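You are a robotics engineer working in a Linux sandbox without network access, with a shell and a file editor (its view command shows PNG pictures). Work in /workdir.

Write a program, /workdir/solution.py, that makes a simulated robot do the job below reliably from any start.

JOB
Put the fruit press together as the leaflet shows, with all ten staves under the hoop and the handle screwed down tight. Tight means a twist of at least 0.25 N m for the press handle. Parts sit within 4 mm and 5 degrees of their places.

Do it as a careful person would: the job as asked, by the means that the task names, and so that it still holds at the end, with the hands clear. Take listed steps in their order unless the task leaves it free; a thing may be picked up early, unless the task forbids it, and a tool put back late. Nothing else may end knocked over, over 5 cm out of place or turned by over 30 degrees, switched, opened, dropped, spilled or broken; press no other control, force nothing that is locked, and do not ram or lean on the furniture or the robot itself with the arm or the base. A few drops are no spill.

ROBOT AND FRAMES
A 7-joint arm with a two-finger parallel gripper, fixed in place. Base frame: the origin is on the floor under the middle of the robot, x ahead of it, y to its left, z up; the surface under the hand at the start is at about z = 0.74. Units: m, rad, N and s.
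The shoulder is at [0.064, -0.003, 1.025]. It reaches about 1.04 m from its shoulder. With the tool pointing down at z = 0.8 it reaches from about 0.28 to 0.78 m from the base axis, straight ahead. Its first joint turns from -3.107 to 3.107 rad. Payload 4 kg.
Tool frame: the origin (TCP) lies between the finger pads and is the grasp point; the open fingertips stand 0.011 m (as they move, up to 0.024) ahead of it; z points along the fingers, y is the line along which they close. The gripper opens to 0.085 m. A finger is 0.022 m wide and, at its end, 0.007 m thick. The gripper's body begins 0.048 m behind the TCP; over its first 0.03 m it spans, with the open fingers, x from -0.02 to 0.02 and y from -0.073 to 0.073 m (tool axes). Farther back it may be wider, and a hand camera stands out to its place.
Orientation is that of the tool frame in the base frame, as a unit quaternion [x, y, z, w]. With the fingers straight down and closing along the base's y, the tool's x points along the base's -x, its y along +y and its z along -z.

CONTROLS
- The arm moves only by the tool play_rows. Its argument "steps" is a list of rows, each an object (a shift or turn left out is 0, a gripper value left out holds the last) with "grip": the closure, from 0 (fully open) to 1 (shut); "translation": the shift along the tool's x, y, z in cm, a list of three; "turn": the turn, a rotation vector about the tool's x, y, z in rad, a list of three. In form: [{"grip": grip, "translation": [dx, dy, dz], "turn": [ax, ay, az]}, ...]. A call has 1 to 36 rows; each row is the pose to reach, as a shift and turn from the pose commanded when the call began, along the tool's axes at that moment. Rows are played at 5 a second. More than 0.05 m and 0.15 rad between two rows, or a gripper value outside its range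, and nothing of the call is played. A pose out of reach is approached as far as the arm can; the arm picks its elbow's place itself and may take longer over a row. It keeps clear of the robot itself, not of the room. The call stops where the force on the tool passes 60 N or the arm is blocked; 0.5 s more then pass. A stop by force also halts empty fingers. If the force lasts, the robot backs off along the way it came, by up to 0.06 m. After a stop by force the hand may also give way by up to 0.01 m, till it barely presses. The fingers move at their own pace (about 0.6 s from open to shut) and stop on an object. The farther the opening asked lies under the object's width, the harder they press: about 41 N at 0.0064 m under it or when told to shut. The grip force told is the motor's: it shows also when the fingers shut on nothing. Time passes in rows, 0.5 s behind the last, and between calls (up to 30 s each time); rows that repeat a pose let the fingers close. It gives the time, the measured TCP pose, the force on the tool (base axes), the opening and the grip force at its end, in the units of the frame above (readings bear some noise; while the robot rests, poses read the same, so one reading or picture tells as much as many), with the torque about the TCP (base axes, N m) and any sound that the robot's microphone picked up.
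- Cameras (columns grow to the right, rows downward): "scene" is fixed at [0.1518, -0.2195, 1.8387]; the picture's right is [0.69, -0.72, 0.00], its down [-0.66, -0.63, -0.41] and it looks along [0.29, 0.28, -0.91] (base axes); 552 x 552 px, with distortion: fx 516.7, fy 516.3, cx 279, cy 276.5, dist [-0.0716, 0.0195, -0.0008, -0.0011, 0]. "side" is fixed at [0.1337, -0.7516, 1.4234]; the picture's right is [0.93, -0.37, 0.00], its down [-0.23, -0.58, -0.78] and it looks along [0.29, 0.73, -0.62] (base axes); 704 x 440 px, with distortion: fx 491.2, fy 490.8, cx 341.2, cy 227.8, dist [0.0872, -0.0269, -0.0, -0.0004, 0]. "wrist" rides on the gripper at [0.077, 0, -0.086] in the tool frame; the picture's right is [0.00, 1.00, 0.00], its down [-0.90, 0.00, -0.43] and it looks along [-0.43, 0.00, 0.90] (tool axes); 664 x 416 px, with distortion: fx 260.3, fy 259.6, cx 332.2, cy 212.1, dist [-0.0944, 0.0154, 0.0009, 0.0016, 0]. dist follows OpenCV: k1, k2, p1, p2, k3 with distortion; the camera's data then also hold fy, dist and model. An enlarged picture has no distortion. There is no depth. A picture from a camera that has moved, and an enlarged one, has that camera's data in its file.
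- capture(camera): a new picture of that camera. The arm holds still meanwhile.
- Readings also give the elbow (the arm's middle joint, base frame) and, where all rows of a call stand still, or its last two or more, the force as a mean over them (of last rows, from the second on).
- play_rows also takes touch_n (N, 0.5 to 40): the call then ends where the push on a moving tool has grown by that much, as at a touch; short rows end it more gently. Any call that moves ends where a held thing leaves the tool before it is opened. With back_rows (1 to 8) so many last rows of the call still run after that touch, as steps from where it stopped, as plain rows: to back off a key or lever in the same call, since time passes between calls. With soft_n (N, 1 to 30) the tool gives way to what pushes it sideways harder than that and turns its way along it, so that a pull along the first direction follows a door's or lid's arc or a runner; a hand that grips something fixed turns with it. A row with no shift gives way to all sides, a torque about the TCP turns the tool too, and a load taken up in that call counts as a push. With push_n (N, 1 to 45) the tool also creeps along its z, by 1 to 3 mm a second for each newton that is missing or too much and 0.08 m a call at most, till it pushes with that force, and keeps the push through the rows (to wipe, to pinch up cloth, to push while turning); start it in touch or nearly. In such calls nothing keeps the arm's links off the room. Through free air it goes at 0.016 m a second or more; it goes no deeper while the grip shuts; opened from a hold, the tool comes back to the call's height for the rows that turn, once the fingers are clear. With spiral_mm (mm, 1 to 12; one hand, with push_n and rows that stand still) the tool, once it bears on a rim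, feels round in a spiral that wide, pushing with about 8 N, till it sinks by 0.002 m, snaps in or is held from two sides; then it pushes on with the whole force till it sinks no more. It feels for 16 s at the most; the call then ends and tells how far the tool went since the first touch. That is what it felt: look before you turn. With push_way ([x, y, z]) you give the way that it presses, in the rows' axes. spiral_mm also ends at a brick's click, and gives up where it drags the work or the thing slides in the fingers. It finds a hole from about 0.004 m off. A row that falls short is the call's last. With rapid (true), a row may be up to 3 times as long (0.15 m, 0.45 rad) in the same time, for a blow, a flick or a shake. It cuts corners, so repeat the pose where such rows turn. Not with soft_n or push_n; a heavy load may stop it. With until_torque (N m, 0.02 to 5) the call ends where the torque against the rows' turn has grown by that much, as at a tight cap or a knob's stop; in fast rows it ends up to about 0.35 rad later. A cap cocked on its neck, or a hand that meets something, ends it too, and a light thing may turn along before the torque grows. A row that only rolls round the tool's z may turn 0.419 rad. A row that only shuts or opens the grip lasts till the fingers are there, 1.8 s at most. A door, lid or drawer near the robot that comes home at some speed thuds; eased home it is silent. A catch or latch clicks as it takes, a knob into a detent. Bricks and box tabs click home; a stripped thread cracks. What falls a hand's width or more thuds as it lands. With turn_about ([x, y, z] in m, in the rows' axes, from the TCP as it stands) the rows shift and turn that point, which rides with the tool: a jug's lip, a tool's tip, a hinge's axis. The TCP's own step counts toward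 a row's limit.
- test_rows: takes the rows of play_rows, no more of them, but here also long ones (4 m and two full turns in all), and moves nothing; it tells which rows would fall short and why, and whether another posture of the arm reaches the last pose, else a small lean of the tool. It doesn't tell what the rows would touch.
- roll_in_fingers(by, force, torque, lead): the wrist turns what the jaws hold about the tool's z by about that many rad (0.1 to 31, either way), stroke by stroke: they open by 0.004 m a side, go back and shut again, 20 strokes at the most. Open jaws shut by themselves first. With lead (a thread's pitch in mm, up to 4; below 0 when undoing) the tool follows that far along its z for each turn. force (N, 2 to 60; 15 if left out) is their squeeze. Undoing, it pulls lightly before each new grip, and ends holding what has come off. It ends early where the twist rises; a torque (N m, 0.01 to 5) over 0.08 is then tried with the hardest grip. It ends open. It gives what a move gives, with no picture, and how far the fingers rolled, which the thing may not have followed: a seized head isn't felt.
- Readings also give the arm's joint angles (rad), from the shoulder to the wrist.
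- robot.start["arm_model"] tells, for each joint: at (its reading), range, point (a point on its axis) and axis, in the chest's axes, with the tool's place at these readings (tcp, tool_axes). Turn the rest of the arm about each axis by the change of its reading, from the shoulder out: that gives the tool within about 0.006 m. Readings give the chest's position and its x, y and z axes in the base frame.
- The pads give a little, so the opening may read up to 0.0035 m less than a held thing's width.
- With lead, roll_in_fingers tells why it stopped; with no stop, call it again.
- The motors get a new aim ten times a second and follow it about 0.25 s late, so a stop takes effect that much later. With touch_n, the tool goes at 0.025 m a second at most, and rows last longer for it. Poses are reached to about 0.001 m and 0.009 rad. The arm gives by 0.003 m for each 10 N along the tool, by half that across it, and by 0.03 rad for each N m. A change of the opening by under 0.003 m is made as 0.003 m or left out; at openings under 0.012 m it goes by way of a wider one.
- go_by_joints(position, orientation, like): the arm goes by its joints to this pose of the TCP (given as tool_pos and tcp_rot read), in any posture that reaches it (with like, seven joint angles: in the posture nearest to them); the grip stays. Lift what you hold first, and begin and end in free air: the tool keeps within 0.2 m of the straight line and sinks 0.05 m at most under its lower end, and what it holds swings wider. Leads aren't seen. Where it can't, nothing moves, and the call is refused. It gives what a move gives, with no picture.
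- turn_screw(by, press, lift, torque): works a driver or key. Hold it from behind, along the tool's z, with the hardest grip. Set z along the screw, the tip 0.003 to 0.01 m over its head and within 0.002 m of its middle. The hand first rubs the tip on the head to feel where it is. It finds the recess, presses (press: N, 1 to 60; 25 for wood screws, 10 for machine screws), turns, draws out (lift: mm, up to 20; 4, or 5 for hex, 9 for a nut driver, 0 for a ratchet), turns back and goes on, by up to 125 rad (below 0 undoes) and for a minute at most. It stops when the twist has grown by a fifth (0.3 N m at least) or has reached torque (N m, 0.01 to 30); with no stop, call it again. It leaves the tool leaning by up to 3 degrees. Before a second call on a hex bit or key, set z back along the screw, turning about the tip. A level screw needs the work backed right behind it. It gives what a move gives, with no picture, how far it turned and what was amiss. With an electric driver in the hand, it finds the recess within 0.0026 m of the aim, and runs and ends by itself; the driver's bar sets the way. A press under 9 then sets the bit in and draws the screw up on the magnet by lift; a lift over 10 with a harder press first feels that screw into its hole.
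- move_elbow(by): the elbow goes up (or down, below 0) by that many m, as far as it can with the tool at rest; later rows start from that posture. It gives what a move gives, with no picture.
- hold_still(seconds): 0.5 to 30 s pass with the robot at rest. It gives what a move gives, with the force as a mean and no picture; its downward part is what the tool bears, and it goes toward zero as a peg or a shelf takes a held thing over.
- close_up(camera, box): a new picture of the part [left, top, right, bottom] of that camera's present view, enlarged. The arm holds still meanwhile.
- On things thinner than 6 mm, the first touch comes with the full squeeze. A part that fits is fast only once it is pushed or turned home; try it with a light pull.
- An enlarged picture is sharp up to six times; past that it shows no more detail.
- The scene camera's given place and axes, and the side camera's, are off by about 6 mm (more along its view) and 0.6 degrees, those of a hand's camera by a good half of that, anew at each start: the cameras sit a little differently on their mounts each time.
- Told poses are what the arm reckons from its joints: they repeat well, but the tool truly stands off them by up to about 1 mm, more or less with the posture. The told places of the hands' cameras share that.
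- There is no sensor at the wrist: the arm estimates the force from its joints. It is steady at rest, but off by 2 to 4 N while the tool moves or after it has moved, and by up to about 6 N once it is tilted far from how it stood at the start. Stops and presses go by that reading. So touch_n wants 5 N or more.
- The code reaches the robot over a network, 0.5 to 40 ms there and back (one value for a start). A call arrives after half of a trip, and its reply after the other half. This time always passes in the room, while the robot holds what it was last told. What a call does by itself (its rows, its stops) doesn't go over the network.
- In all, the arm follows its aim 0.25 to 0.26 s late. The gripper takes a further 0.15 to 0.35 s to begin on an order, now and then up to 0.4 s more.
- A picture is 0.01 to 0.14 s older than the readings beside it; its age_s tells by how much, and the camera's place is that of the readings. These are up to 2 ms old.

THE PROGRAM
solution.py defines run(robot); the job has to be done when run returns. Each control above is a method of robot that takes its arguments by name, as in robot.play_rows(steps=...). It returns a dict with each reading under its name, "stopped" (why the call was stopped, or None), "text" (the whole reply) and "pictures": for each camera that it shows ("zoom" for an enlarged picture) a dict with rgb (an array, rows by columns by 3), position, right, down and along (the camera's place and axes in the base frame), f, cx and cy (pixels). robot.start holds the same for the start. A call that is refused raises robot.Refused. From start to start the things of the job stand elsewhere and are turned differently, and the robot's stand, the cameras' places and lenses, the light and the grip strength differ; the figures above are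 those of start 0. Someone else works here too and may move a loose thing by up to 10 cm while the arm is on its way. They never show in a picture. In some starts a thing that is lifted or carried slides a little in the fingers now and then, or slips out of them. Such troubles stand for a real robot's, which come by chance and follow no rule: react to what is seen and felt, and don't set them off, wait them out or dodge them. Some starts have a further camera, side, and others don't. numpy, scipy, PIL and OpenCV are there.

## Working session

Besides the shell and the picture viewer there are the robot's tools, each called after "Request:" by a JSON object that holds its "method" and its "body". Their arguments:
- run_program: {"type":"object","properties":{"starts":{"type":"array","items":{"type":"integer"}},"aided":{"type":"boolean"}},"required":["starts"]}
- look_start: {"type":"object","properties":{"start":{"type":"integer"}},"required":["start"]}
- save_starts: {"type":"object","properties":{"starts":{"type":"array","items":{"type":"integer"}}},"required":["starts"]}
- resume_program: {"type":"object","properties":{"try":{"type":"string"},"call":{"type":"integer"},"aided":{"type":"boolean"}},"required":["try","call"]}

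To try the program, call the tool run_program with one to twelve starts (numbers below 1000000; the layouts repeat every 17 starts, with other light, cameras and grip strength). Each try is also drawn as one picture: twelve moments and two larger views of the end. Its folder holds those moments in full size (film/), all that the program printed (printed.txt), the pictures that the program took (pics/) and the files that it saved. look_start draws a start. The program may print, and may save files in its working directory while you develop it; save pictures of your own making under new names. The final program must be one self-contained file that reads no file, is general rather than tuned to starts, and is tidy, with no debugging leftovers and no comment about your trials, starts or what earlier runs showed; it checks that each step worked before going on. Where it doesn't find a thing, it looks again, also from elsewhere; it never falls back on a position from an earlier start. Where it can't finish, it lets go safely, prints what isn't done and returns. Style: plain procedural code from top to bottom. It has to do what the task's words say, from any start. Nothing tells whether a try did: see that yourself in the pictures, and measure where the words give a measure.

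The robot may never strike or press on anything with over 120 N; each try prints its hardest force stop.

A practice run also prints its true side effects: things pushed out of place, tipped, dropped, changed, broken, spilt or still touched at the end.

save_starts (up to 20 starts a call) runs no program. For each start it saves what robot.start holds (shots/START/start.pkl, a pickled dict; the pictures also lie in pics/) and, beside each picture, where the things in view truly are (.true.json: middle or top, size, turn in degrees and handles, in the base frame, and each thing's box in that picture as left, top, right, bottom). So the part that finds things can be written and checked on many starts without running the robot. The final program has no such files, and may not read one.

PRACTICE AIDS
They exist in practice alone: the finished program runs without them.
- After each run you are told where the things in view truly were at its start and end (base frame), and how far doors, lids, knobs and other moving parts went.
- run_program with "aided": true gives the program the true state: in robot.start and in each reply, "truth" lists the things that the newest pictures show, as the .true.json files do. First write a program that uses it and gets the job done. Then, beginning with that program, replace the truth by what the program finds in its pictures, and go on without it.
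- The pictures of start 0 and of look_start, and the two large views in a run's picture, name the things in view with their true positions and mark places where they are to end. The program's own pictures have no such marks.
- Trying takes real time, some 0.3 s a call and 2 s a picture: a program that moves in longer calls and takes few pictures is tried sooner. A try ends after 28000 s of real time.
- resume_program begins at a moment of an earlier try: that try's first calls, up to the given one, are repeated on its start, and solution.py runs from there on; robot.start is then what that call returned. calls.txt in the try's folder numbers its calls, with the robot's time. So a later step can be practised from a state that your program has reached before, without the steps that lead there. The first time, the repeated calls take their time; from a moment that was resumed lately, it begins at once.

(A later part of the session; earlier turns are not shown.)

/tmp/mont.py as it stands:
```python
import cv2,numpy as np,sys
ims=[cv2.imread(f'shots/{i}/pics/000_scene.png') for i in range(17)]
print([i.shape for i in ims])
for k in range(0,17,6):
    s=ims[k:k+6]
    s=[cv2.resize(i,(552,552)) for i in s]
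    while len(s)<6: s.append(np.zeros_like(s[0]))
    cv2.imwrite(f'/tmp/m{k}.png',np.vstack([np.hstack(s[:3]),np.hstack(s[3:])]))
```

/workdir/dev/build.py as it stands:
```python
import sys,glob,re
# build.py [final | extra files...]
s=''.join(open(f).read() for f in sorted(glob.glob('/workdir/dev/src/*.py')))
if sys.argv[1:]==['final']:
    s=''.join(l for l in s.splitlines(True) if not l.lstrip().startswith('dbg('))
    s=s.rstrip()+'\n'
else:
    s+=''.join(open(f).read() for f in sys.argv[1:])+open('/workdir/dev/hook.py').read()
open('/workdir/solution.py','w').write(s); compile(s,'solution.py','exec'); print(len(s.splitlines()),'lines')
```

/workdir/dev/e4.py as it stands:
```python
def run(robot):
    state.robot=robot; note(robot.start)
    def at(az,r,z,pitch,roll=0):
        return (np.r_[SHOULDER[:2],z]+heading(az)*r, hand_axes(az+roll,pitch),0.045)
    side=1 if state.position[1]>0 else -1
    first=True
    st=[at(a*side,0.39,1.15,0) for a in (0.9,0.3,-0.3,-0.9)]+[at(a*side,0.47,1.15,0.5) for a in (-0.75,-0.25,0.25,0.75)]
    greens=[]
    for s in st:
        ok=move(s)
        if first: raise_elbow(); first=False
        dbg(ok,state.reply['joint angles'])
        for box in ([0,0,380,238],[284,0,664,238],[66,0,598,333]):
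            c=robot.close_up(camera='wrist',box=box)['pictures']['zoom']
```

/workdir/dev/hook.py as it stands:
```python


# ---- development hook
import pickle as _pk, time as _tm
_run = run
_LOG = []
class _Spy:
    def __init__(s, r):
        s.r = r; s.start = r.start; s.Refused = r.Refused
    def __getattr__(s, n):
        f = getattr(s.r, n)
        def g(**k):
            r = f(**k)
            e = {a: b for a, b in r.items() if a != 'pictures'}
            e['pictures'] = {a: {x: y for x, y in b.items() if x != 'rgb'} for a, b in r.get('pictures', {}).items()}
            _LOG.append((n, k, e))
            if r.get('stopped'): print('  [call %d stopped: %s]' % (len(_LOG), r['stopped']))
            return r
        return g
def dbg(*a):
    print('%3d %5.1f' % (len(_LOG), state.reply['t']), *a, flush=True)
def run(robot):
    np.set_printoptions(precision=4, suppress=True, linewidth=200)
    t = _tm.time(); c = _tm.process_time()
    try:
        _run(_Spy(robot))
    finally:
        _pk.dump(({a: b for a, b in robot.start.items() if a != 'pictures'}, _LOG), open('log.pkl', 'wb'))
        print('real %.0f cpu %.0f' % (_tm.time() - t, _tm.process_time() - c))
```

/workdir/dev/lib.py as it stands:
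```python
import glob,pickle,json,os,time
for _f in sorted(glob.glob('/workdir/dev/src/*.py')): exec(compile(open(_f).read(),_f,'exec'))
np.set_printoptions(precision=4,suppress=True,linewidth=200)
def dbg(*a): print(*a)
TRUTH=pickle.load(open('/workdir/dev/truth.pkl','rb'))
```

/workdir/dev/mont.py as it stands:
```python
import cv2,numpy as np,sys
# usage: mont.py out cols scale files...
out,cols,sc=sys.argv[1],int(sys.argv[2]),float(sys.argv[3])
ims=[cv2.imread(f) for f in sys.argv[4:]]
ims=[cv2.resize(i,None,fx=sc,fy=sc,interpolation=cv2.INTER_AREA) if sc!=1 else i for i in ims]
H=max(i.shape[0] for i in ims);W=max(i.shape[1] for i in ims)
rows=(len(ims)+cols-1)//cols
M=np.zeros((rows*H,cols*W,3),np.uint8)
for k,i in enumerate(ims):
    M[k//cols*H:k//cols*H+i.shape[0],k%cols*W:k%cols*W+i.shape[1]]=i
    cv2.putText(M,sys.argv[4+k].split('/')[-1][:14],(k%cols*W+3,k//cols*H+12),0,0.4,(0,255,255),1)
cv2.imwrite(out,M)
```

Request:
{"method": "run_program", "body": {"starts": [0,1,2,3,4,5,6,7,8,9,10,11]}}

```text
start 0: the program ran to its end; ended at 18 s after 32 calls; force stops 0; side effects: none; picture: runs/007_start0/film.png
truly, at the start (base frame, m): oak stave middle [0.476, 0.119, 0.787], turned -102.0 degrees; oak stave middle [0.594, 0.093, 0.787], turned 155.0 degrees; oak stave middle [0.658, 0.478, 0.787], turned -50.0 degrees; oak stave middle [0.498, 0.077, 0.787], turned 139.0 degrees; oak stave middle [0.321, 0.097, 0.787], turned -152.0 degrees; oak stave middle [0.343, -0.013, 0.787], turned -26.0 degrees; oak stave middle [0.423, 0.108, 0.787], turned -145.0 degrees; oak stave middle [0.678, 0.128, 0.787], turned 52.0 degrees; oak stave middle [0.356, 0.048, 0.787], turned 109.0 degrees; oak stave middle [0.403, 0.221, 0.787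], turned 113.0 degrees; drain plate middle [0.462, -0.344, 0.749], turned 169.0 degrees; pressing disc middle [0.691, -0.235, 0.754], turned -68.0 degrees; pressure block middle [0.27, 0.364, 0.752], turned 20.0 degrees; pressure block middle [0.683, 0.224, 0.752], turned 164.0 degrees; basket hoop middle [0.756, -0.049, 0.749], turned 9.0 degrees; thrust collar middle [0.318, -0.085, 0.746], turned -91.0 degrees
truly, at the end (base frame, m): oak stave middle [0.476, 0.119, 0.787], turned -102.0 degrees; oak stave middle [0.594, 0.093, 0.787], turned 155.0 degrees; oak stave middle [0.658, 0.478, 0.787], turned -50.0 degrees; oak stave middle [0.498, 0.077, 0.787], turned 139.0 degrees; oak stave middle [0.321, 0.097, 0.787], turned -152.0 degrees; oak stave middle [0.343, -0.013, 0.787], turned -26.0 degrees; oak stave middle [0.423, 0.108, 0.787], turned -145.0 degrees; oak stave middle [0.678, 0.128, 0.787], turned 52.0 degrees; oak stave middle [0.356, 0.048, 0.787], turned 109.0 degrees; oak stave middle [0.403, 0.221, 0.787], turned 113.0 degrees; drain plate middle [0.462, -0.344, 0.749], turned 169.0 degrees; pressing disc middle [0.691, -0.235, 0.754], turned -68.0 degrees; pressure block middle [0.27, 0.364, 0.752], turned 20.0 degrees; pressure block middle [0.683, 0.224, 0.752], turned 164.0 degrees; basket hoop middle [0.756, -0.049, 0.749], turned 9.0 degrees; thrust collar middle [0.318, -0.085, 0.746], turned -91.0 degrees
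  1   3.9 True [0.997, 0.182, 0.131, 1.323, -0.028, 1.641, 0.026]
  5   5.8 True [0.654, 0.185, 0.456, 1.333, -0.077, 1.639, 0.091]
  9   7.7 True [0.269, 0.202, 0.752, 1.347, -0.145, 1.642, 0.162]
 13   9.6 True [-0.176, 0.241, 0.976, 1.339, -0.197, 1.667, 0.218]
 17  11.0 True [0.087, -0.003, 0.85, 1.648, -0.005, 0.995, 0.019]
 21  13.5 True [0.307, 0.002, 0.564, 1.646, 0.002, 0.991, 0.003]
 25  16.2 True [0.522, 0.014, 0.288, 1.637, -0.016, 0.993, 0.021]
 29  18.1 True [0.754, 0.021, 0.007, 1.625, 0.0, 0.998, 0.005]
real 39 cpu 0

start 1: the program ran to its end; ended at 17 s after 32 calls; force stops 0; side effects: none; picture: runs/007_start1/film.png
truly, at the start (base frame, m): oak stave middle [0.313, 0.121, 0.787], turned 23.0 degrees; oak stave middle [0.342, 0.01, 0.787], turned -72.0 degrees; oak stave middle [0.709, 0.109, 0.787], turned 144.0 degrees; oak stave middle [0.534, 0.508, 0.787], turned -100.0 degrees; oak stave middle [0.597, 0.499, 0.787], turned -158.0 degrees; oak stave middle [0.639, 0.229, 0.787], turned 173.0 degrees; oak stave middle [0.639, 0.377, 0.787], turned -176.0 degrees; oak stave middle [0.714, 0.306, 0.787], turned 110.0 degrees; oak stave middle [0.348, 0.069, 0.787], turned 65.0 degrees; oak stave middle [0.322, 0.349, 0.787], turned -30.0 degrees; drain plate middle [0.43, -0.338, 0.749], turned -107.0 degrees; pressing disc middle [0.697, -0.338, 0.754], turned -151.0 degrees; pressure block middle [0.522, 0.429, 0.752], turned 67.0 degrees; pressure block middle [0.714, 0.435, 0.752], turned 70.0 degrees; basket hoop middle [0.779, -0.102, 0.749], turned -100.0 degrees; thrust collar middle [0.475, -0.453, 0.746], turned -116.0 degrees
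truly, at the end (base frame, m): oak stave middle [0.313, 0.121, 0.787], turned 23.0 degrees; oak stave middle [0.342, 0.01, 0.787], turned -72.0 degrees; oak stave middle [0.709, 0.109, 0.787], turned 144.0 degrees; oak stave middle [0.534, 0.508, 0.787], turned -100.0 degrees; oak stave middle [0.597, 0.499, 0.787], turned -158.0 degrees; oak stave middle [0.639, 0.229, 0.787], turned 173.0 degrees; oak stave middle [0.639, 0.377, 0.787], turned -176.0 degrees; oak stave middle [0.714, 0.306, 0.787], turned 110.0 degrees; oak stave middle [0.348, 0.069, 0.787], turned 65.0 degrees; oak stave middle [0.322, 0.349, 0.787], turned -30.0 degrees; drain plate middle [0.43, -0.338, 0.749], turned -107.0 degrees; pressing disc middle [0.697, -0.338, 0.754], turned -151.0 degrees; pressure block middle [0.522, 0.429, 0.752], turned 67.0 degrees; pressure block middle [0.714, 0.435, 0.752], turned 70.0 degrees; basket hoop middle [0.779, -0.102, 0.749], turned -100.0 degrees; thrust collar middle [0.475, -0.453, 0.746], turned -116.0 degrees
  1   4.0 True [1.197, 0.18, 0.387, 1.333, -0.072, 1.641, 0.073]
  5   5.8 True [0.78, 0.197, 0.625, 1.333, -0.113, 1.646, 0.129]
  9   7.6 True [0.403, 0.229, 0.946, 1.346, -0.19, 1.66, 0.218]
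 13   9.3 True [-0.059, 0.272, 1.169, 1.351, -0.255, 1.674, 0.288]
 17  10.7 True [0.311, -0.003, 1.079, 1.649, -0.002, 1.0, 0.017]
 21  12.4 True [0.518, -0.005, 0.768, 1.651, 0.012, 0.99, -0.007]
 25  14.9 True [0.712, 0.007, 0.482, 1.641, -0.019, 0.995, 0.028]
 29  16.6 True [0.934, 0.012, 0.185, 1.635, 0.0, 0.993, -0.002]
real 38 cpu 0

start 2: the program ran to its end; ended at 29 s after 34 calls; force stops 0; side effects: none; picture: runs/007_start2/film.png
truly, at the start (base frame, m): oak stave middle [0.539, -0.022, 0.787], turned 40.0 degrees; oak stave middle [0.683, 0.079, 0.787], turned 2.0 degrees; oak stave middle [0.446, 0.267, 0.787], turned -55.0 degrees; oak stave middle [0.734, 0.401, 0.787], turned -84.0 degrees; oak stave middle [0.402, -0.131, 0.787], turned 120.0 degrees; oak stave middle [0.512, 0.037, 0.787], turned 133.0 degrees; oak stave middle [0.481, -0.022, 0.787], turned -31.0 degrees; oak stave middle [0.356, 0.051, 0.787], turned -175.0 degrees; oak stave middle [0.484, 0.408, 0.787], turned 35.0 degrees; oak stave middle [0.678, 0.284, 0.787], turned -165.0 degrees; drain plate middle [0.405, -0.403, 0.749], turned 103.0 degrees; pressing disc middle [0.672, -0.421, 0.754], turned 21.0 degrees; pressure block middle [0.624, 0.415, 0.752], turned -18.0 degrees; pressure block middle [0.405, 0.367, 0.752], turned -54.0 degrees; basket hoop middle [0.835, -0.206, 0.749], turned -157.0 degrees; thrust collar middle [0.556, -0.335, 0.746], turned 86.0 degrees
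truly, at the end (base frame, m): oak stave middle [0.539, -0.022, 0.787], turned 40.0 degrees; oak stave middle [0.683, 0.079, 0.787], turned 2.0 degrees; oak stave middle [0.446, 0.267, 0.787], turned -55.0 degrees; oak stave middle [0.734, 0.401, 0.787], turned -84.0 degrees; oak stave middle [0.402, -0.131, 0.787], turned 120.0 degrees; oak stave middle [0.512, 0.037, 0.787], turned 133.0 degrees; oak stave middle [0.481, -0.022, 0.787], turned -31.0 degrees; oak stave middle [0.356, 0.051, 0.787], turned -175.0 degrees; oak stave middle [0.484, 0.408, 0.787], turned 35.0 degrees; oak stave middle [0.678, 0.284, 0.787], turned -165.0 degrees; drain plate middle [0.405, -0.403, 0.749], turned 103.0 degrees; pressing disc middle [0.672, -0.421, 0.754], turned 21.0 degrees; pressure block middle [0.624, 0.415, 0.752], turned -18.0 degrees; pressure block middle [0.405, 0.367, 0.752], turned -54.0 degrees; basket hoop middle [0.835, -0.206, 0.749], turned -157.0 degrees; thrust collar middle [0.556, -0.335, 0.746], turned 86.0 degrees
  3  14.0 True [-0.881, 0.182, 0.026, 1.321, -0.003, 1.635, 0.009]
  7  16.6 True [-0.483, 0.199, -0.236, 1.309, 0.047, 1.644, -0.045]
 11  18.4 True [-0.119, 0.222, -0.557, 1.304, 0.12, 1.648, -0.115]
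 15  20.3 True [0.318, 0.251, -0.789, 1.306, 0.178, 1.649, -0.176]
 19  22.4 True [0.077, 0.049, -0.702, 1.607, 0.049, 0.995, -0.031]
 23  25.0 True [-0.171, 0.037, -0.431, 1.614, 0.016, 0.995, -0.01]
 27  26.8 True [-0.412, 0.021, -0.157, 1.628, -0.002, 0.991, 0.003]
 31  29.3 True [-0.642, 0.019, 0.108, 1.621, 0.002, 1.004, 0.002]
real 60 cpu 0

start 3: the program ran to its end; ended at 19 s after 32 calls; force stops 0; side effects: none; picture: runs/007_start3/film.png
truly, at the start (base frame, m): oak stave middle [0.378, 0.191, 0.787], turned 127.0 degrees; oak stave middle [0.527, 0.098, 0.787], turned -164.0 degrees; oak stave middle [0.667, 0.081, 0.787], turned -10.0 degrees; oak stave middle [0.368, 0.307, 0.787], turned 24.0 degrees; oak stave middle [0.682, 0.401, 0.787], turned -17.0 degrees; oak stave middle [0.738, 0.098, 0.787], turned -91.0 degrees; oak stave middle [0.56, 0.051, 0.787], turned 118.0 degrees; oak stave middle [0.344, 0.42, 0.787], turned -180.0 degrees; oak stave middle [0.516, 0.474, 0.787], turned 157.0 degrees; oak stave middle [0.656, 0.335, 0.787], turned 3.0 degrees; drain plate middle [0.515, -0.299, 0.749], turned 166.0 degrees; pressing disc middle [0.482, -0.451, 0.754], turned 87.0 degrees; pressure block middle [0.654, 0.498, 0.752], turned -8.0 degrees; pressure block middle [0.529, 0.547, 0.752], turned 36.0 degrees; basket hoop middle [0.817, -0.203, 0.749], turned -80.0 degrees; thrust collar middle [0.686, -0.326, 0.746], turned -88.0 degrees
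truly, at the end (base frame, m): oak stave middle [0.378, 0.191, 0.787], turned 127.0 degrees; oak stave middle [0.527, 0.098, 0.787], turned -164.0 degrees; oak stave middle [0.667, 0.081, 0.787], turned -10.0 degrees; oak stave middle [0.368, 0.307, 0.787], turned 24.0 degrees; oak stave middle [0.682, 0.401, 0.787], turned -17.0 degrees; oak stave middle [0.738, 0.098, 0.787], turned -91.0 degrees; oak stave middle [0.56, 0.051, 0.787], turned 118.0 degrees; oak stave middle [0.344, 0.42, 0.787], turned -180.0 degrees; oak stave middle [0.516, 0.474, 0.787], turned 157.0 degrees; oak stave middle [0.656, 0.335, 0.787], turned 3.0 degrees; drain plate middle [0.515, -0.299, 0.749], turned 166.0 degrees; pressing disc middle [0.482, -0.451, 0.754], turned 87.0 degrees; pressure block middle [0.654, 0.498, 0.752], turned -8.0 degrees; pressure block middle [0.529, 0.547, 0.752], turned 36.0 degrees; basket hoop middle [0.817, -0.203, 0.749], turned -80.0 degrees; thrust collar middle [0.686, -0.326, 0.746], turned -88.0 degrees
  1   4.0 True [0.471, 0.22, -0.565, 1.312, 0.119, 1.639, -0.12]
  5   5.8 True [0.072, 0.204, -0.284, 1.307, 0.051, 1.646, -0.047]
  9   7.6 True [-0.297, 0.183, 0.005, 1.314, 0.002, 1.642, 0.003]
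 13  10.2 True [-0.665, 0.175, 0.298, 1.337, -0.054, 1.63, 0.063]
 17  11.7 True [-0.546, 0.021, 0.211, 1.625, -0.005, 1.002, 0.002]
 21  14.2 True [-0.286, 0.014, -0.031, 1.635, 0.003, 0.988, 0.009]
 25  16.1 True [-0.019, 0.031, -0.272, 1.614, 0.003, 1.002, 0.0]
 29  18.6 True [0.248, 0.038, -0.517, 1.611, 0.031, 0.995, -0.017]
real 47 cpu 0

start 4: the program ran to its end; ended at 28 s after 34 calls; force stops 0; side effects: none; picture: runs/007_start4/film.png
truly, at the start (base frame, m): oak stave middle [0.412, 0.114, 0.787], turned -6.0 degrees; oak stave middle [0.717, 0.417, 0.787], turned 43.0 degrees; oak stave middle [0.446, 0.249, 0.787], turned -87.0 degrees; oak stave middle [0.418, 0.432, 0.787], turned -45.0 degrees; oak stave middle [0.578, 0.476, 0.787], turned -36.0 degrees; oak stave middle [0.637, 0.091, 0.787], turned -159.0 degrees; oak stave middle [0.404, 0.229, 0.787], turned 10.0 degrees; oak stave middle [0.732, 0.049, 0.787], turned -126.0 degrees; oak stave middle [0.37, 0.417, 0.787], turned 25.0 degrees; oak stave middle [0.571, 0.105, 0.787], turned -41.0 degrees; drain plate middle [0.388, -0.274, 0.749], turned 7.0 degrees; pressing disc middle [0.739, -0.249, 0.754], turned -119.0 degrees; pressure block middle [0.704, 0.316, 0.752], turned -50.0 degrees; pressure block middle [0.53, 0.547, 0.752], turned -83.0 degrees; basket hoop middle [0.867, -0.046, 0.749], turned 75.0 degrees; thrust collar middle [0.527, -0.414, 0.746], turned 177.0 degrees
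truly, at the end (base frame, m): oak stave middle [0.412, 0.114, 0.787], turned -6.0 degrees; oak stave middle [0.717, 0.417, 0.787], turned 43.0 degrees; oak stave middle [0.446, 0.249, 0.787], turned -87.0 degrees; oak stave middle [0.418, 0.432, 0.787], turned -45.0 degrees; oak stave middle [0.578, 0.476, 0.787], turned -36.0 degrees; oak stave middle [0.637, 0.091, 0.787], turned -159.0 degrees; oak stave middle [0.404, 0.229, 0.787], turned 10.0 degrees; oak stave middle [0.732, 0.049, 0.787], turned -126.0 degrees; oak stave middle [0.37, 0.417, 0.787], turned 25.0 degrees; oak stave middle [0.571, 0.105, 0.787], turned -41.0 degrees; drain plate middle [0.388, -0.274, 0.749], turned 7.0 degrees; pressing disc middle [0.739, -0.249, 0.754], turned -119.0 degrees; pressure block middle [0.704, 0.316, 0.752], turned -50.0 degrees; pressure block middle [0.53, 0.547, 0.752], turned -83.0 degrees; basket hoop middle [0.867, -0.046, 0.749], turned 75.0 degrees; thrust collar middle [0.527, -0.414, 0.746], turned 177.0 degrees
  3  13.9 True [-0.909, 0.183, -0.005, 1.321, 0.0, 1.637, 0.005]
  7  15.6 True [-0.503, 0.197, -0.267, 1.312, 0.056, 1.644, -0.054]
 11  17.6 True [-0.091, 0.22, -0.515, 1.306, 0.11, 1.644, -0.105]
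 15  19.5 True [0.307, 0.258, -0.81, 1.306, 0.188, 1.646, -0.188]
 19  20.9 True [0.052, 0.054, -0.724, 1.602, 0.051, 1.004, -0.03]
 23  23.4 True [-0.195, 0.03, -0.454, 1.627, 0.014, 0.983, -0.012]
 27  25.3 True [-0.431, 0.023, -0.182, 1.62, 0.007, 1.0, -0.005]
 31  27.8 True [-0.661, 0.016, 0.086, 1.632, 0.003, 0.99, -0.003]
real 53 cpu 0

start 5: the program ran to its end; ended at 20 s after 32 calls; force stops 0; side effects: none; picture: runs/007_start5/film.png
truly, at the start (base frame, m): oak stave middle [0.609, 0.405, 0.787], turned -55.0 degrees; oak stave middle [0.343, 0.005, 0.787], turned -45.0 degrees; oak stave middle [0.416, 0.377, 0.787], turned 75.0 degrees; oak stave middle [0.712, 0.421, 0.787], turned 20.0 degrees; oak stave middle [0.636, 0.041, 0.787], turned -118.0 degrees; oak stave middle [0.663, 0.216, 0.787], turned -135.0 degrees; oak stave middle [0.65, 0.09, 0.787], turned 121.0 degrees; oak stave middle [0.529, 0.056, 0.787], turned -15.0 degrees; oak stave middle [0.584, 0.482, 0.787], turned 5.0 degrees; oak stave middle [0.338, 0.394, 0.787], turned -5.0 degrees; drain plate middle [0.518, -0.3, 0.749], turned 19.0 degrees; pressing disc middle [0.735, -0.3, 0.754], turned 135.0 degrees; pressure block middle [0.528, 0.448, 0.752], turned 15.0 degrees; pressure block middle [0.643, 0.305, 0.752], turned 108.0 degrees; basket hoop middle [0.802, -0.073, 0.749], turned -3.0 degrees; thrust collar middle [0.619, -0.474, 0.746], turned 149.0 degrees
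truly, at the end (base frame, m): oak stave middle [0.609, 0.405, 0.787], turned -55.0 degrees; oak stave middle [0.343, 0.005, 0.787], turned -45.0 degrees; oak stave middle [0.416, 0.377, 0.787], turned 75.0 degrees; oak stave middle [0.712, 0.421, 0.787], turned 20.0 degrees; oak stave middle [0.636, 0.041, 0.787], turned -118.0 degrees; oak stave middle [0.663, 0.216, 0.787], turned -135.0 degrees; oak stave middle [0.65, 0.09, 0.787], turned 121.0 degrees; oak stave middle [0.529, 0.056, 0.787], turned -15.0 degrees; oak stave middle [0.584, 0.482, 0.787], turned 5.0 degrees; oak stave middle [0.338, 0.394, 0.787], turned -5.0 degrees; drain plate middle [0.518, -0.3, 0.749], turned 19.0 degrees; pressing disc middle [0.735, -0.3, 0.754], turned 135.0 degrees; pressure block middle [0.528, 0.448, 0.752], turned 15.0 degrees; pressure block middle [0.643, 0.305, 0.752], turned 108.0 degrees; basket hoop middle [0.802, -0.073, 0.749], turned -3.0 degrees; thrust collar middle [0.619, -0.474, 0.746], turned 149.0 degrees
  1   4.0 True [0.407, 0.243, -0.665, 1.299, 0.148, 1.653, -0.147]
  5   6.5 True [0.003, 0.204, -0.387, 1.312, 0.079, 1.639, -0.073]
  9   8.5 True [-0.375, 0.183, -0.087, 1.323, 0.012, 1.634, -0.012]
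 13  11.0 True [-0.792, 0.182, 0.136, 1.323, -0.021, 1.637, 0.026]
 17  13.1 True [-0.698, 0.019, 0.063, 1.63, -0.009, 0.993, 0.012]
 21  15.6 True [-0.422, 0.023, -0.175, 1.625, 0.009, 0.991, -0.003]
 25  17.3 True [-0.147, 0.031, -0.405, 1.611, 0.016, 1.004, -0.007]
 29  19.8 True [0.127, 0.045, -0.637, 1.611, 0.031, 0.993, -0.023]
real 44 cpu 0

start 6: the program ran to its end; ended at 18 s after 32 calls; force stops 0; side effects: none; picture: runs/007_start6/film.png
truly, at the start (base frame, m): oak stave middle [0.442, -0.012, 0.787], turned -50.0 degrees; oak stave middle [0.47, 0.086, 0.787], turned 17.0 degrees; oak stave middle [0.68, 0.383, 0.787], turned -23.0 degrees; oak stave middle [0.568, 0.456, 0.787], turned 71.0 degrees; oak stave middle [0.581, 0.117, 0.787], turned -145.0 degrees; oak stave middle [0.653, 0.163, 0.787], turned 153.0 degrees; oak stave middle [0.529, 0.084, 0.787], turned -139.0 degrees; oak stave middle [0.41, 0.054, 0.787], turned 35.0 degrees; oak stave middle [0.397, 0.417, 0.787], turned -97.0 degrees; oak stave middle [0.7, 0.484, 0.787], turned -164.0 degrees; drain plate middle [0.431, -0.232, 0.749], turned -163.0 degrees; pressing disc middle [0.682, -0.276, 0.754], turned 5.0 degrees; pressure block middle [0.373, 0.291, 0.752], turned -113.0 degrees; pressure block middle [0.438, 0.494, 0.752], turned 144.0 degrees; basket hoop middle [0.812, -0.04, 0.749], turned -88.0 degrees; thrust collar middle [0.511, -0.338, 0.746], turned 155.0 degrees
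truly, at the end (base frame, m): oak stave middle [0.442, -0.012, 0.787], turned -50.0 degrees; oak stave middle [0.47, 0.086, 0.787], turned 17.0 degrees; oak stave middle [0.68, 0.383, 0.787], turned -23.0 degrees; oak stave middle [0.568, 0.456, 0.787], turned 71.0 degrees; oak stave middle [0.581, 0.117, 0.787], turned -145.0 degrees; oak stave middle [0.653, 0.163, 0.787], turned 153.0 degrees; oak stave middle [0.529, 0.084, 0.787], turned -139.0 degrees; oak stave middle [0.41, 0.054, 0.787], turned 35.0 degrees; oak stave middle [0.397, 0.417, 0.787], turned -97.0 degrees; oak stave middle [0.7, 0.484, 0.787], turned -164.0 degrees; drain plate middle [0.431, -0.232, 0.749], turned -163.0 degrees; pressing disc middle [0.682, -0.276, 0.754], turned 5.0 degrees; pressure block middle [0.373, 0.291, 0.752], turned -113.0 degrees; pressure block middle [0.438, 0.494, 0.752], turned 144.0 degrees; basket hoop middle [0.812, -0.04, 0.749], turned -88.0 degrees; thrust collar middle [0.511, -0.338, 0.746], turned 155.0 degrees
  1   4.1 True [-0.562, 0.183, 0.438, 1.333, -0.08, 1.642, 0.087]
  5   6.6 True [-0.185, 0.176, 0.152, 1.332, -0.024, 1.632, 0.035]
  9   8.4 True [0.192, 0.19, -0.136, 1.316, 0.024, 1.642, -0.023]
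 13  10.9 True [0.576, 0.206, -0.415, 1.309, 0.082, 1.637, -0.077]
 17  12.3 True [0.422, 0.033, -0.333, 1.614, 0.012, 1.0, -0.007]
 21  14.8 True [0.166, 0.017, -0.086, 1.63, 0.003, 0.988, 0.0]
 25  16.6 True [-0.094, 0.012, 0.168, 1.635, -0.01, 0.995, 0.014]
 29  18.4 True [-0.342, 0.007, 0.415, 1.637, -0.005, 1.0, 0.002]
real 46 cpu 0

start 7: the program ran to its end; ended at 19 s after 32 calls; force stops 0; side effects: none; picture: runs/007_start7/film.png
truly, at the start (base frame, m): oak stave middle [0.429, -0.143, 0.787], turned 9.0 degrees; oak stave middle [0.601, 0.03, 0.787], turned -130.0 degrees; oak stave middle [0.785, 0.101, 0.787], turned -164.0 degrees; oak stave middle [0.423, 0.373, 0.787], turned -180.0 degrees; oak stave middle [0.547, 0.086, 0.787], turned -19.0 degrees; oak stave middle [0.725, 0.036, 0.787], turned 120.0 degrees; oak stave middle [0.736, 0.105, 0.787], turned 7.0 degrees; oak stave middle [0.774, 0.188, 0.787], turned -175.0 degrees; oak stave middle [0.775, 0.27, 0.787], turned -49.0 degrees; oak stave middle [0.467, 0.159, 0.787], turned -95.0 degrees; drain plate middle [0.34, -0.294, 0.749], turned 176.0 degrees; pressing disc middle [0.607, -0.422, 0.754], turned 128.0 degrees; pressure block middle [0.404, 0.489, 0.752], turned 78.0 degrees; pressure block middle [0.684, 0.509, 0.752], turned -138.0 degrees; basket hoop middle [0.85, -0.203, 0.749], turned -171.0 degrees; thrust collar middle [0.494, -0.246, 0.746], turned 87.0 degrees
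truly, at the end (base frame, m): oak stave middle [0.429, -0.143, 0.787], turned 9.0 degrees; oak stave middle [0.601, 0.03, 0.787], turned -130.0 degrees; oak stave middle [0.785, 0.101, 0.787], turned -164.0 degrees; oak stave middle [0.423, 0.373, 0.787], turned -180.0 degrees; oak stave middle [0.547, 0.086, 0.787], turned -19.0 degrees; oak stave middle [0.725, 0.036, 0.787], turned 120.0 degrees; oak stave middle [0.736, 0.105, 0.787], turned 7.0 degrees; oak stave middle [0.774, 0.188, 0.787], turned -175.0 degrees; oak stave middle [0.775, 0.27, 0.787], turned -49.0 degrees; oak stave middle [0.467, 0.159, 0.787], turned -95.0 degrees; drain plate middle [0.34, -0.294, 0.749], turned 176.0 degrees; pressing disc middle [0.607, -0.422, 0.754], turned 128.0 degrees; pressure block middle [0.404, 0.489, 0.752], turned 78.0 degrees; pressure block middle [0.684, 0.509, 0.752], turned -138.0 degrees; basket hoop middle [0.85, -0.203, 0.749], turned -171.0 degrees; thrust collar middle [0.494, -0.246, 0.746], turned 87.0 degrees
  1   4.0 True [0.346, 0.258, -0.759, 1.302, 0.178, 1.655, -0.175]
  5   6.6 True [-0.068, 0.213, -0.485, 1.307, 0.101, 1.642, -0.101]
  9   8.6 True [-0.503, 0.195, -0.25, 1.318, 0.044, 1.639, -0.042]
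 13  11.4 True [-0.86, 0.182, 0.054, 1.325, -0.012, 1.637, 0.014]
 17  13.6 True [-0.768, 0.017, -0.014, 1.628, 0.003, 0.991, 0.0]
 21  15.5 True [-0.49, 0.028, -0.243, 1.616, 0.002, 1.0, 0.002]
 25  17.4 True [-0.202, 0.035, -0.473, 1.62, 0.04, 0.993, -0.028]
 29  19.3 True [0.07, 0.045, -0.698, 1.609, 0.033, 0.993, -0.021]
real 45 cpu 0

start 8: the program ran to its end; ended at 30 s after 34 calls; force stops 0; side effects: none; picture: runs/007_start8/film.png
truly, at the start (base frame, m): oak stave middle [0.519, 0.218, 0.787], turned -90.0 degrees; oak stave middle [0.67, 0.376, 0.787], turned -20.0 degrees; oak stave middle [0.636, 0.187, 0.787], turned 23.0 degrees; oak stave middle [0.516, 0.505, 0.787], turned 16.0 degrees; oak stave middle [0.476, 0.134, 0.787], turned 35.0 degrees; oak stave middle [0.587, 0.136, 0.787], turned -8.0 degrees; oak stave middle [0.279, 0.096, 0.787], turned 78.0 degrees; oak stave middle [0.376, 0.231, 0.787], turned -148.0 degrees; oak stave middle [0.726, 0.323, 0.787], turned -88.0 degrees; oak stave middle [0.635, 0.415, 0.787], turned 10.0 degrees; drain plate middle [0.493, -0.289, 0.749], turned -84.0 degrees; pressing disc middle [0.75, -0.214, 0.754], turned -90.0 degrees; pressure block middle [0.4, 0.514, 0.752], turned -49.0 degrees; pressure block middle [0.725, 0.575, 0.752], turned 18.0 degrees; basket hoop middle [0.776, -0.021, 0.749], turned 153.0 degrees; thrust collar middle [0.726, -0.344, 0.746], turned -118.0 degrees
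truly, at the end (base frame, m): oak stave middle [0.519, 0.218, 0.787], turned -90.0 degrees; oak stave middle [0.67, 0.376, 0.787], turned -20.0 degrees; oak stave middle [0.636, 0.187, 0.787], turned 23.0 degrees; oak stave middle [0.516, 0.505, 0.787], turned 16.0 degrees; oak stave middle [0.476, 0.134, 0.787], turned 35.0 degrees; oak stave middle [0.587, 0.136, 0.787], turned -8.0 degrees; oak stave middle [0.279, 0.096, 0.787], turned 78.0 degrees; oak stave middle [0.376, 0.231, 0.787], turned -148.0 degrees; oak stave middle [0.726, 0.323, 0.787], turned -88.0 degrees; oak stave middle [0.635, 0.415, 0.787], turned 10.0 degrees; drain plate middle [0.493, -0.289, 0.749], turned -84.0 degrees; pressing disc middle [0.75, -0.214, 0.754], turned -90.0 degrees; pressure block middle [0.4, 0.514, 0.752], turned -49.0 degrees; pressure block middle [0.725, 0.575, 0.752], turned 18.0 degrees; basket hoop middle [0.776, -0.021, 0.749], turned 153.0 degrees; thrust collar middle [0.726, -0.344, 0.746], turned -118.0 degrees
  3  13.8 True [-0.874, 0.18, 0.04, 1.326, -0.01, 1.634, 0.016]
  7  16.5 True [-0.531, 0.201, -0.295, 1.311, 0.058, 1.642, -0.059]
 11  18.4 True [-0.11, 0.22, -0.543, 1.306, 0.113, 1.649, -0.11]
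 15  21.1 True [0.332, 0.257, -0.773, 1.304, 0.18, 1.648, -0.175]
 19  23.3 True [0.086, 0.045, -0.688, 1.611, 0.04, 0.993, -0.023]
 23  25.3 True [-0.161, 0.031, -0.417, 1.62, 0.017, 0.995, -0.009]
 27  27.5 True [-0.394, 0.023, -0.148, 1.621, 0.01, 1.0, -0.014]
 31  30.2 True [-0.634, 0.016, 0.12, 1.628, -0.005, 0.995, 0.01]
real 65 cpu 0

start 9: the program ran to its end; ended at 19 s after 32 calls; force stops 0; side effects: none; picture: runs/007_start9/film.png
truly, at the start (base frame, m): oak stave middle [0.587, 0.2, 0.787], turned -4.0 degrees; oak stave middle [0.699, 0.477, 0.787], turned 119.0 degrees; oak stave middle [0.683, 0.245, 0.787], turned 85.0 degrees; oak stave middle [0.525, 0.598, 0.787], turned 114.0 degrees; oak stave middle [0.673, 0.529, 0.787], turned 6.0 degrees; oak stave middle [0.42, 0.566, 0.787], turned 68.0 degrees; oak stave middle [0.705, 0.286, 0.787], turned 23.0 degrees; oak stave middle [0.416, 0.666, 0.787], turned -4.0 degrees; oak stave middle [0.687, 0.184, 0.787], turned -31.0 degrees; oak stave middle [0.632, 0.259, 0.787], turned -124.0 degrees; drain plate middle [0.346, -0.128, 0.749], turned -3.0 degrees; pressing disc middle [0.635, -0.169, 0.754], turned -87.0 degrees; pressure block middle [0.371, 0.273, 0.752], turned 73.0 degrees; pressure block middle [0.35, 0.518, 0.752], turned 14.0 degrees; basket hoop middle [0.766, 0.057, 0.749], turned 174.0 degrees; thrust collar middle [0.499, -0.137, 0.746], turned -77.0 degrees
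truly, at the end (base frame, m): oak stave middle [0.587, 0.2, 0.787], turned -4.0 degrees; oak stave middle [0.699, 0.477, 0.787], turned 119.0 degrees; oak stave middle [0.683, 0.245, 0.787], turned 85.0 degrees; oak stave middle [0.525, 0.598, 0.787], turned 114.0 degrees; oak stave middle [0.673, 0.529, 0.787], turned 6.0 degrees; oak stave middle [0.42, 0.566, 0.787], turned 68.0 degrees; oak stave middle [0.705, 0.286, 0.787], turned 23.0 degrees; oak stave middle [0.416, 0.666, 0.787], turned -4.0 degrees; oak stave middle [0.687, 0.184, 0.787], turned -31.0 degrees; oak stave middle [0.632, 0.259, 0.787], turned -124.0 degrees; drain plate middle [0.346, -0.128, 0.749], turned -3.0 degrees; pressing disc middle [0.635, -0.169, 0.754], turned -87.0 degrees; pressure block middle [0.371, 0.273, 0.752], turned 73.0 degrees; pressure block middle [0.35, 0.518, 0.752], turned 14.0 degrees; basket hoop middle [0.766, 0.057, 0.749], turned 174.0 degrees; thrust collar middle [0.499, -0.137, 0.746], turned -77.0 degrees
  1   4.0 True [-0.389, 0.195, 0.668, 1.342, -0.122, 1.644, 0.14]
  5   5.8 True [-0.009, 0.188, 0.374, 1.325, -0.063, 1.646, 0.072]
  9   8.4 True [0.346, 0.175, 0.075, 1.326, -0.019, 1.632, 0.023]
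 13  10.4 True [0.728, 0.195, -0.229, 1.318, 0.051, 1.639, -0.051]
 17  12.6 True [0.593, 0.028, -0.157, 1.621, 0.003, 0.995, 0.0]
 21  14.4 True [0.321, 0.019, 0.084, 1.627, -0.014, 0.998, 0.014]
 25  16.4 True [0.061, 0.007, 0.318, 1.642, -0.005, 0.988, 0.009]
 29  19.0 True [-0.199, 0.007, 0.56, 1.641, -0.01, 0.993, 0.01]
real 46 cpu 0

start 10: the program ran to its end; ended at 20 s after 32 calls; force stops 0; side effects: none; picture: runs/007_start10/film.png
truly, at the start (base frame, m): oak stave middle [0.398, 0.187, 0.787], turned 116.0 degrees; oak stave middle [0.398, 0.058, 0.787], turned -66.0 degrees; oak stave middle [0.404, 0.404, 0.787], turned -118.0 degrees; oak stave middle [0.699, -0.076, 0.787], turned -94.0 degrees; oak stave middle [0.649, 0.056, 0.787], turned 176.0 degrees; oak stave middle [0.793, -0.062, 0.787], turned 18.0 degrees; oak stave middle [0.399, -0.023, 0.787], turned 153.0 degrees; oak stave middle [0.682, 0.249, 0.787], turned -143.0 degrees; oak stave middle [0.6, 0.019, 0.787], turned 33.0 degrees; oak stave middle [0.373, -0.076, 0.787], turned 9.0 degrees; drain plate middle [0.34, -0.35, 0.749], turned 157.0 degrees; pressing disc middle [0.559, -0.336, 0.754], turned 176.0 degrees; pressure block middle [0.341, 0.356, 0.752], turned 88.0 degrees; pressure block middle [0.694, 0.424, 0.752], turned 101.0 degrees; basket hoop middle [0.792, -0.228, 0.749], turned -88.0 degrees; thrust collar middle [0.523, -0.539, 0.746], turned -128.0 degrees
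truly, at the end (base frame, m): oak stave middle [0.398, 0.187, 0.787], turned 116.0 degrees; oak stave middle [0.398, 0.058, 0.787], turned -66.0 degrees; oak stave middle [0.404, 0.404, 0.787], turned -118.0 degrees; oak stave middle [0.699, -0.076, 0.787], turned -94.0 degrees; oak stave middle [0.649, 0.056, 0.787], turned 176.0 degrees; oak stave middle [0.793, -0.062, 0.787], turned 18.0 degrees; oak stave middle [0.399, -0.023, 0.787], turned 153.0 degrees; oak stave middle [0.682, 0.249, 0.787], turned -143.0 degrees; oak stave middle [0.6, 0.019, 0.787], turned 33.0 degrees; oak stave middle [0.373, -0.076, 0.787], turned 9.0 degrees; drain plate middle [0.34, -0.35, 0.749], turned 157.0 degrees; pressing disc middle [0.559, -0.336, 0.754], turned 176.0 degrees; pressure block middle [0.341, 0.356, 0.752], turned 88.0 degrees; pressure block middle [0.694, 0.424, 0.752], turned 101.0 degrees; basket hoop middle [0.792, -0.228, 0.749], turned -88.0 degrees; thrust collar middle [0.523, -0.539, 0.746], turned -128.0 degrees
  1   4.0 True [0.983, 0.178, 0.105, 1.326, -0.016, 1.637, 0.019]
  5   6.6 True [0.649, 0.183, 0.45, 1.339, -0.082, 1.637, 0.089]
  9   8.5 True [0.229, 0.206, 0.693, 1.33, -0.127, 1.656, 0.145]
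 13  11.1 True [-0.18, 0.237, 0.972, 1.346, -0.197, 1.66, 0.223]
 17  13.3 True [0.079, -0.003, 0.846, 1.649, -0.005, 0.993, 0.016]
 21  15.2 True [0.302, 0.003, 0.559, 1.644, -0.005, 0.993, 0.01]
 25  17.9 True [0.518, 0.012, 0.281, 1.637, -0.007, 0.993, 0.01]
 29  19.8 True [0.749, 0.021, 0.002, 1.623, -0.003, 1.004, 0.005]
real 45 cpu 0

start 11: the program ran to its end; ended at 19 s after 32 calls; force stops 0; side effects: none; picture: runs/007_start11/film.png
truly, at the start (base frame, m): oak stave middle [0.525, -0.045, 0.787], turned -82.0 degrees; oak stave middle [0.604, 0.362, 0.787], turned -173.0 degrees; oak stave middle [0.39, 0.285, 0.787], turned -19.0 degrees; oak stave middle [0.57, 0.321, 0.787], turned 100.0 degrees; oak stave middle [0.412, 0.337, 0.787], turned -120.0 degrees; oak stave middle [0.368, -0.038, 0.787], turned -101.0 degrees; oak stave middle [0.703, -0.055, 0.787], turned -31.0 degrees; oak stave middle [0.444, -0.135, 0.787], turned 102.0 degrees; oak stave middle [0.463, 0.048, 0.787], turned -180.0 degrees; oak stave middle [0.779, -0.084, 0.787], turned -177.0 degrees; drain plate middle [0.557, -0.402, 0.749], turned -142.0 degrees; pressing disc middle [0.598, -0.554, 0.754], turned 0.0 degrees; pressure block middle [0.62, 0.441, 0.752], turned 109.0 degrees; pressure block middle [0.353, 0.193, 0.752], turned -22.0 degrees; basket hoop middle [0.875, -0.239, 0.749], turned 33.0 degrees; thrust collar middle [0.73, -0.388, 0.746], turned -19.0 degrees
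truly, at the end (base frame, m): oak stave middle [0.525, -0.045, 0.787], turned -82.0 degrees; oak stave middle [0.604, 0.362, 0.787], turned -173.0 degrees; oak stave middle [0.39, 0.285, 0.787], turned -19.0 degrees; oak stave middle [0.57, 0.321, 0.787], turned 100.0 degrees; oak stave middle [0.412, 0.337, 0.787], turned -120.0 degrees; oak stave middle [0.368, -0.038, 0.787], turned -101.0 degrees; oak stave middle [0.703, -0.055, 0.787], turned -31.0 degrees; oak stave middle [0.444, -0.135, 0.787], turned 102.0 degrees; oak stave middle [0.463, 0.048, 0.787], turned -180.0 degrees; oak stave middle [0.779, -0.084, 0.787], turned -177.0 degrees; drain plate middle [0.557, -0.402, 0.749], turned -142.0 degrees; pressing disc middle [0.598, -0.554, 0.754], turned 0.0 degrees; pressure block middle [0.62, 0.441, 0.752], turned 109.0 degrees; pressure block middle [0.353, 0.193, 0.752], turned -22.0 degrees; basket hoop middle [0.875, -0.239, 0.749], turned 33.0 degrees; thrust collar middle [0.73, -0.388, 0.746], turned -19.0 degrees
  1   4.0 True [0.251, 0.288, -0.918, 1.3, 0.232, 1.662, -0.23]
  5   6.5 True [-0.229, 0.25, -0.71, 1.302, 0.155, 1.649, -0.147]
  9   8.3 True [-0.618, 0.206, -0.408, 1.307, 0.08, 1.648, -0.082]
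 13  10.8 True [-1.042, 0.19, -0.18, 1.316, 0.033, 1.637, -0.028]
 17  13.0 True [-0.974, 0.024, -0.229, 1.625, 0.017, 0.988, -0.014]
 21  14.8 True [-0.682, 0.037, -0.442, 1.613, 0.016, 0.998, -0.009]
 25  16.7 True [-0.384, 0.045, -0.656, 1.609, 0.044, 0.998, -0.03]
 29  18.4 True [-0.19, 0.075, -1.005, 1.606, 0.106, 0.997, -0.086]
real 45 cpu 0
```

```bash
cd /workdir; python3 - <<'E'
s=open('dev/hook.py').read()
s=s.replace("print('  [call %d stopped: %s]' % (len(_LOG), r['stopped']))","print('  [call %d stopped: %s]' % (len(_LOG), r['stopped']), file=_F)")
s=s.replace("*a, flush=True)","*a, flush=True, file=_F)").replace("_LOG = []","_LOG = []\n_F = open('dbg.txt', 'w')")
open('dev/hook.py','w').write(s)
E
python3 dev/build.py dev/e4.py; stat -c %y runs/007*/printed.txt | sort | cut -c12-19 | tr '\n' ' '; df -h /workdir | tail -1; du -sh runs
```

```text
218 lines
09:59:53 09:59:55 09:59:55 10:00:15 10:00:17 10:00:21 10:00:22 10:00:30 10:00:36 10:00:41 10:00:47 10:00:53 /dev/vda        252G  1.8G   80G   3% /
281M	runs
```

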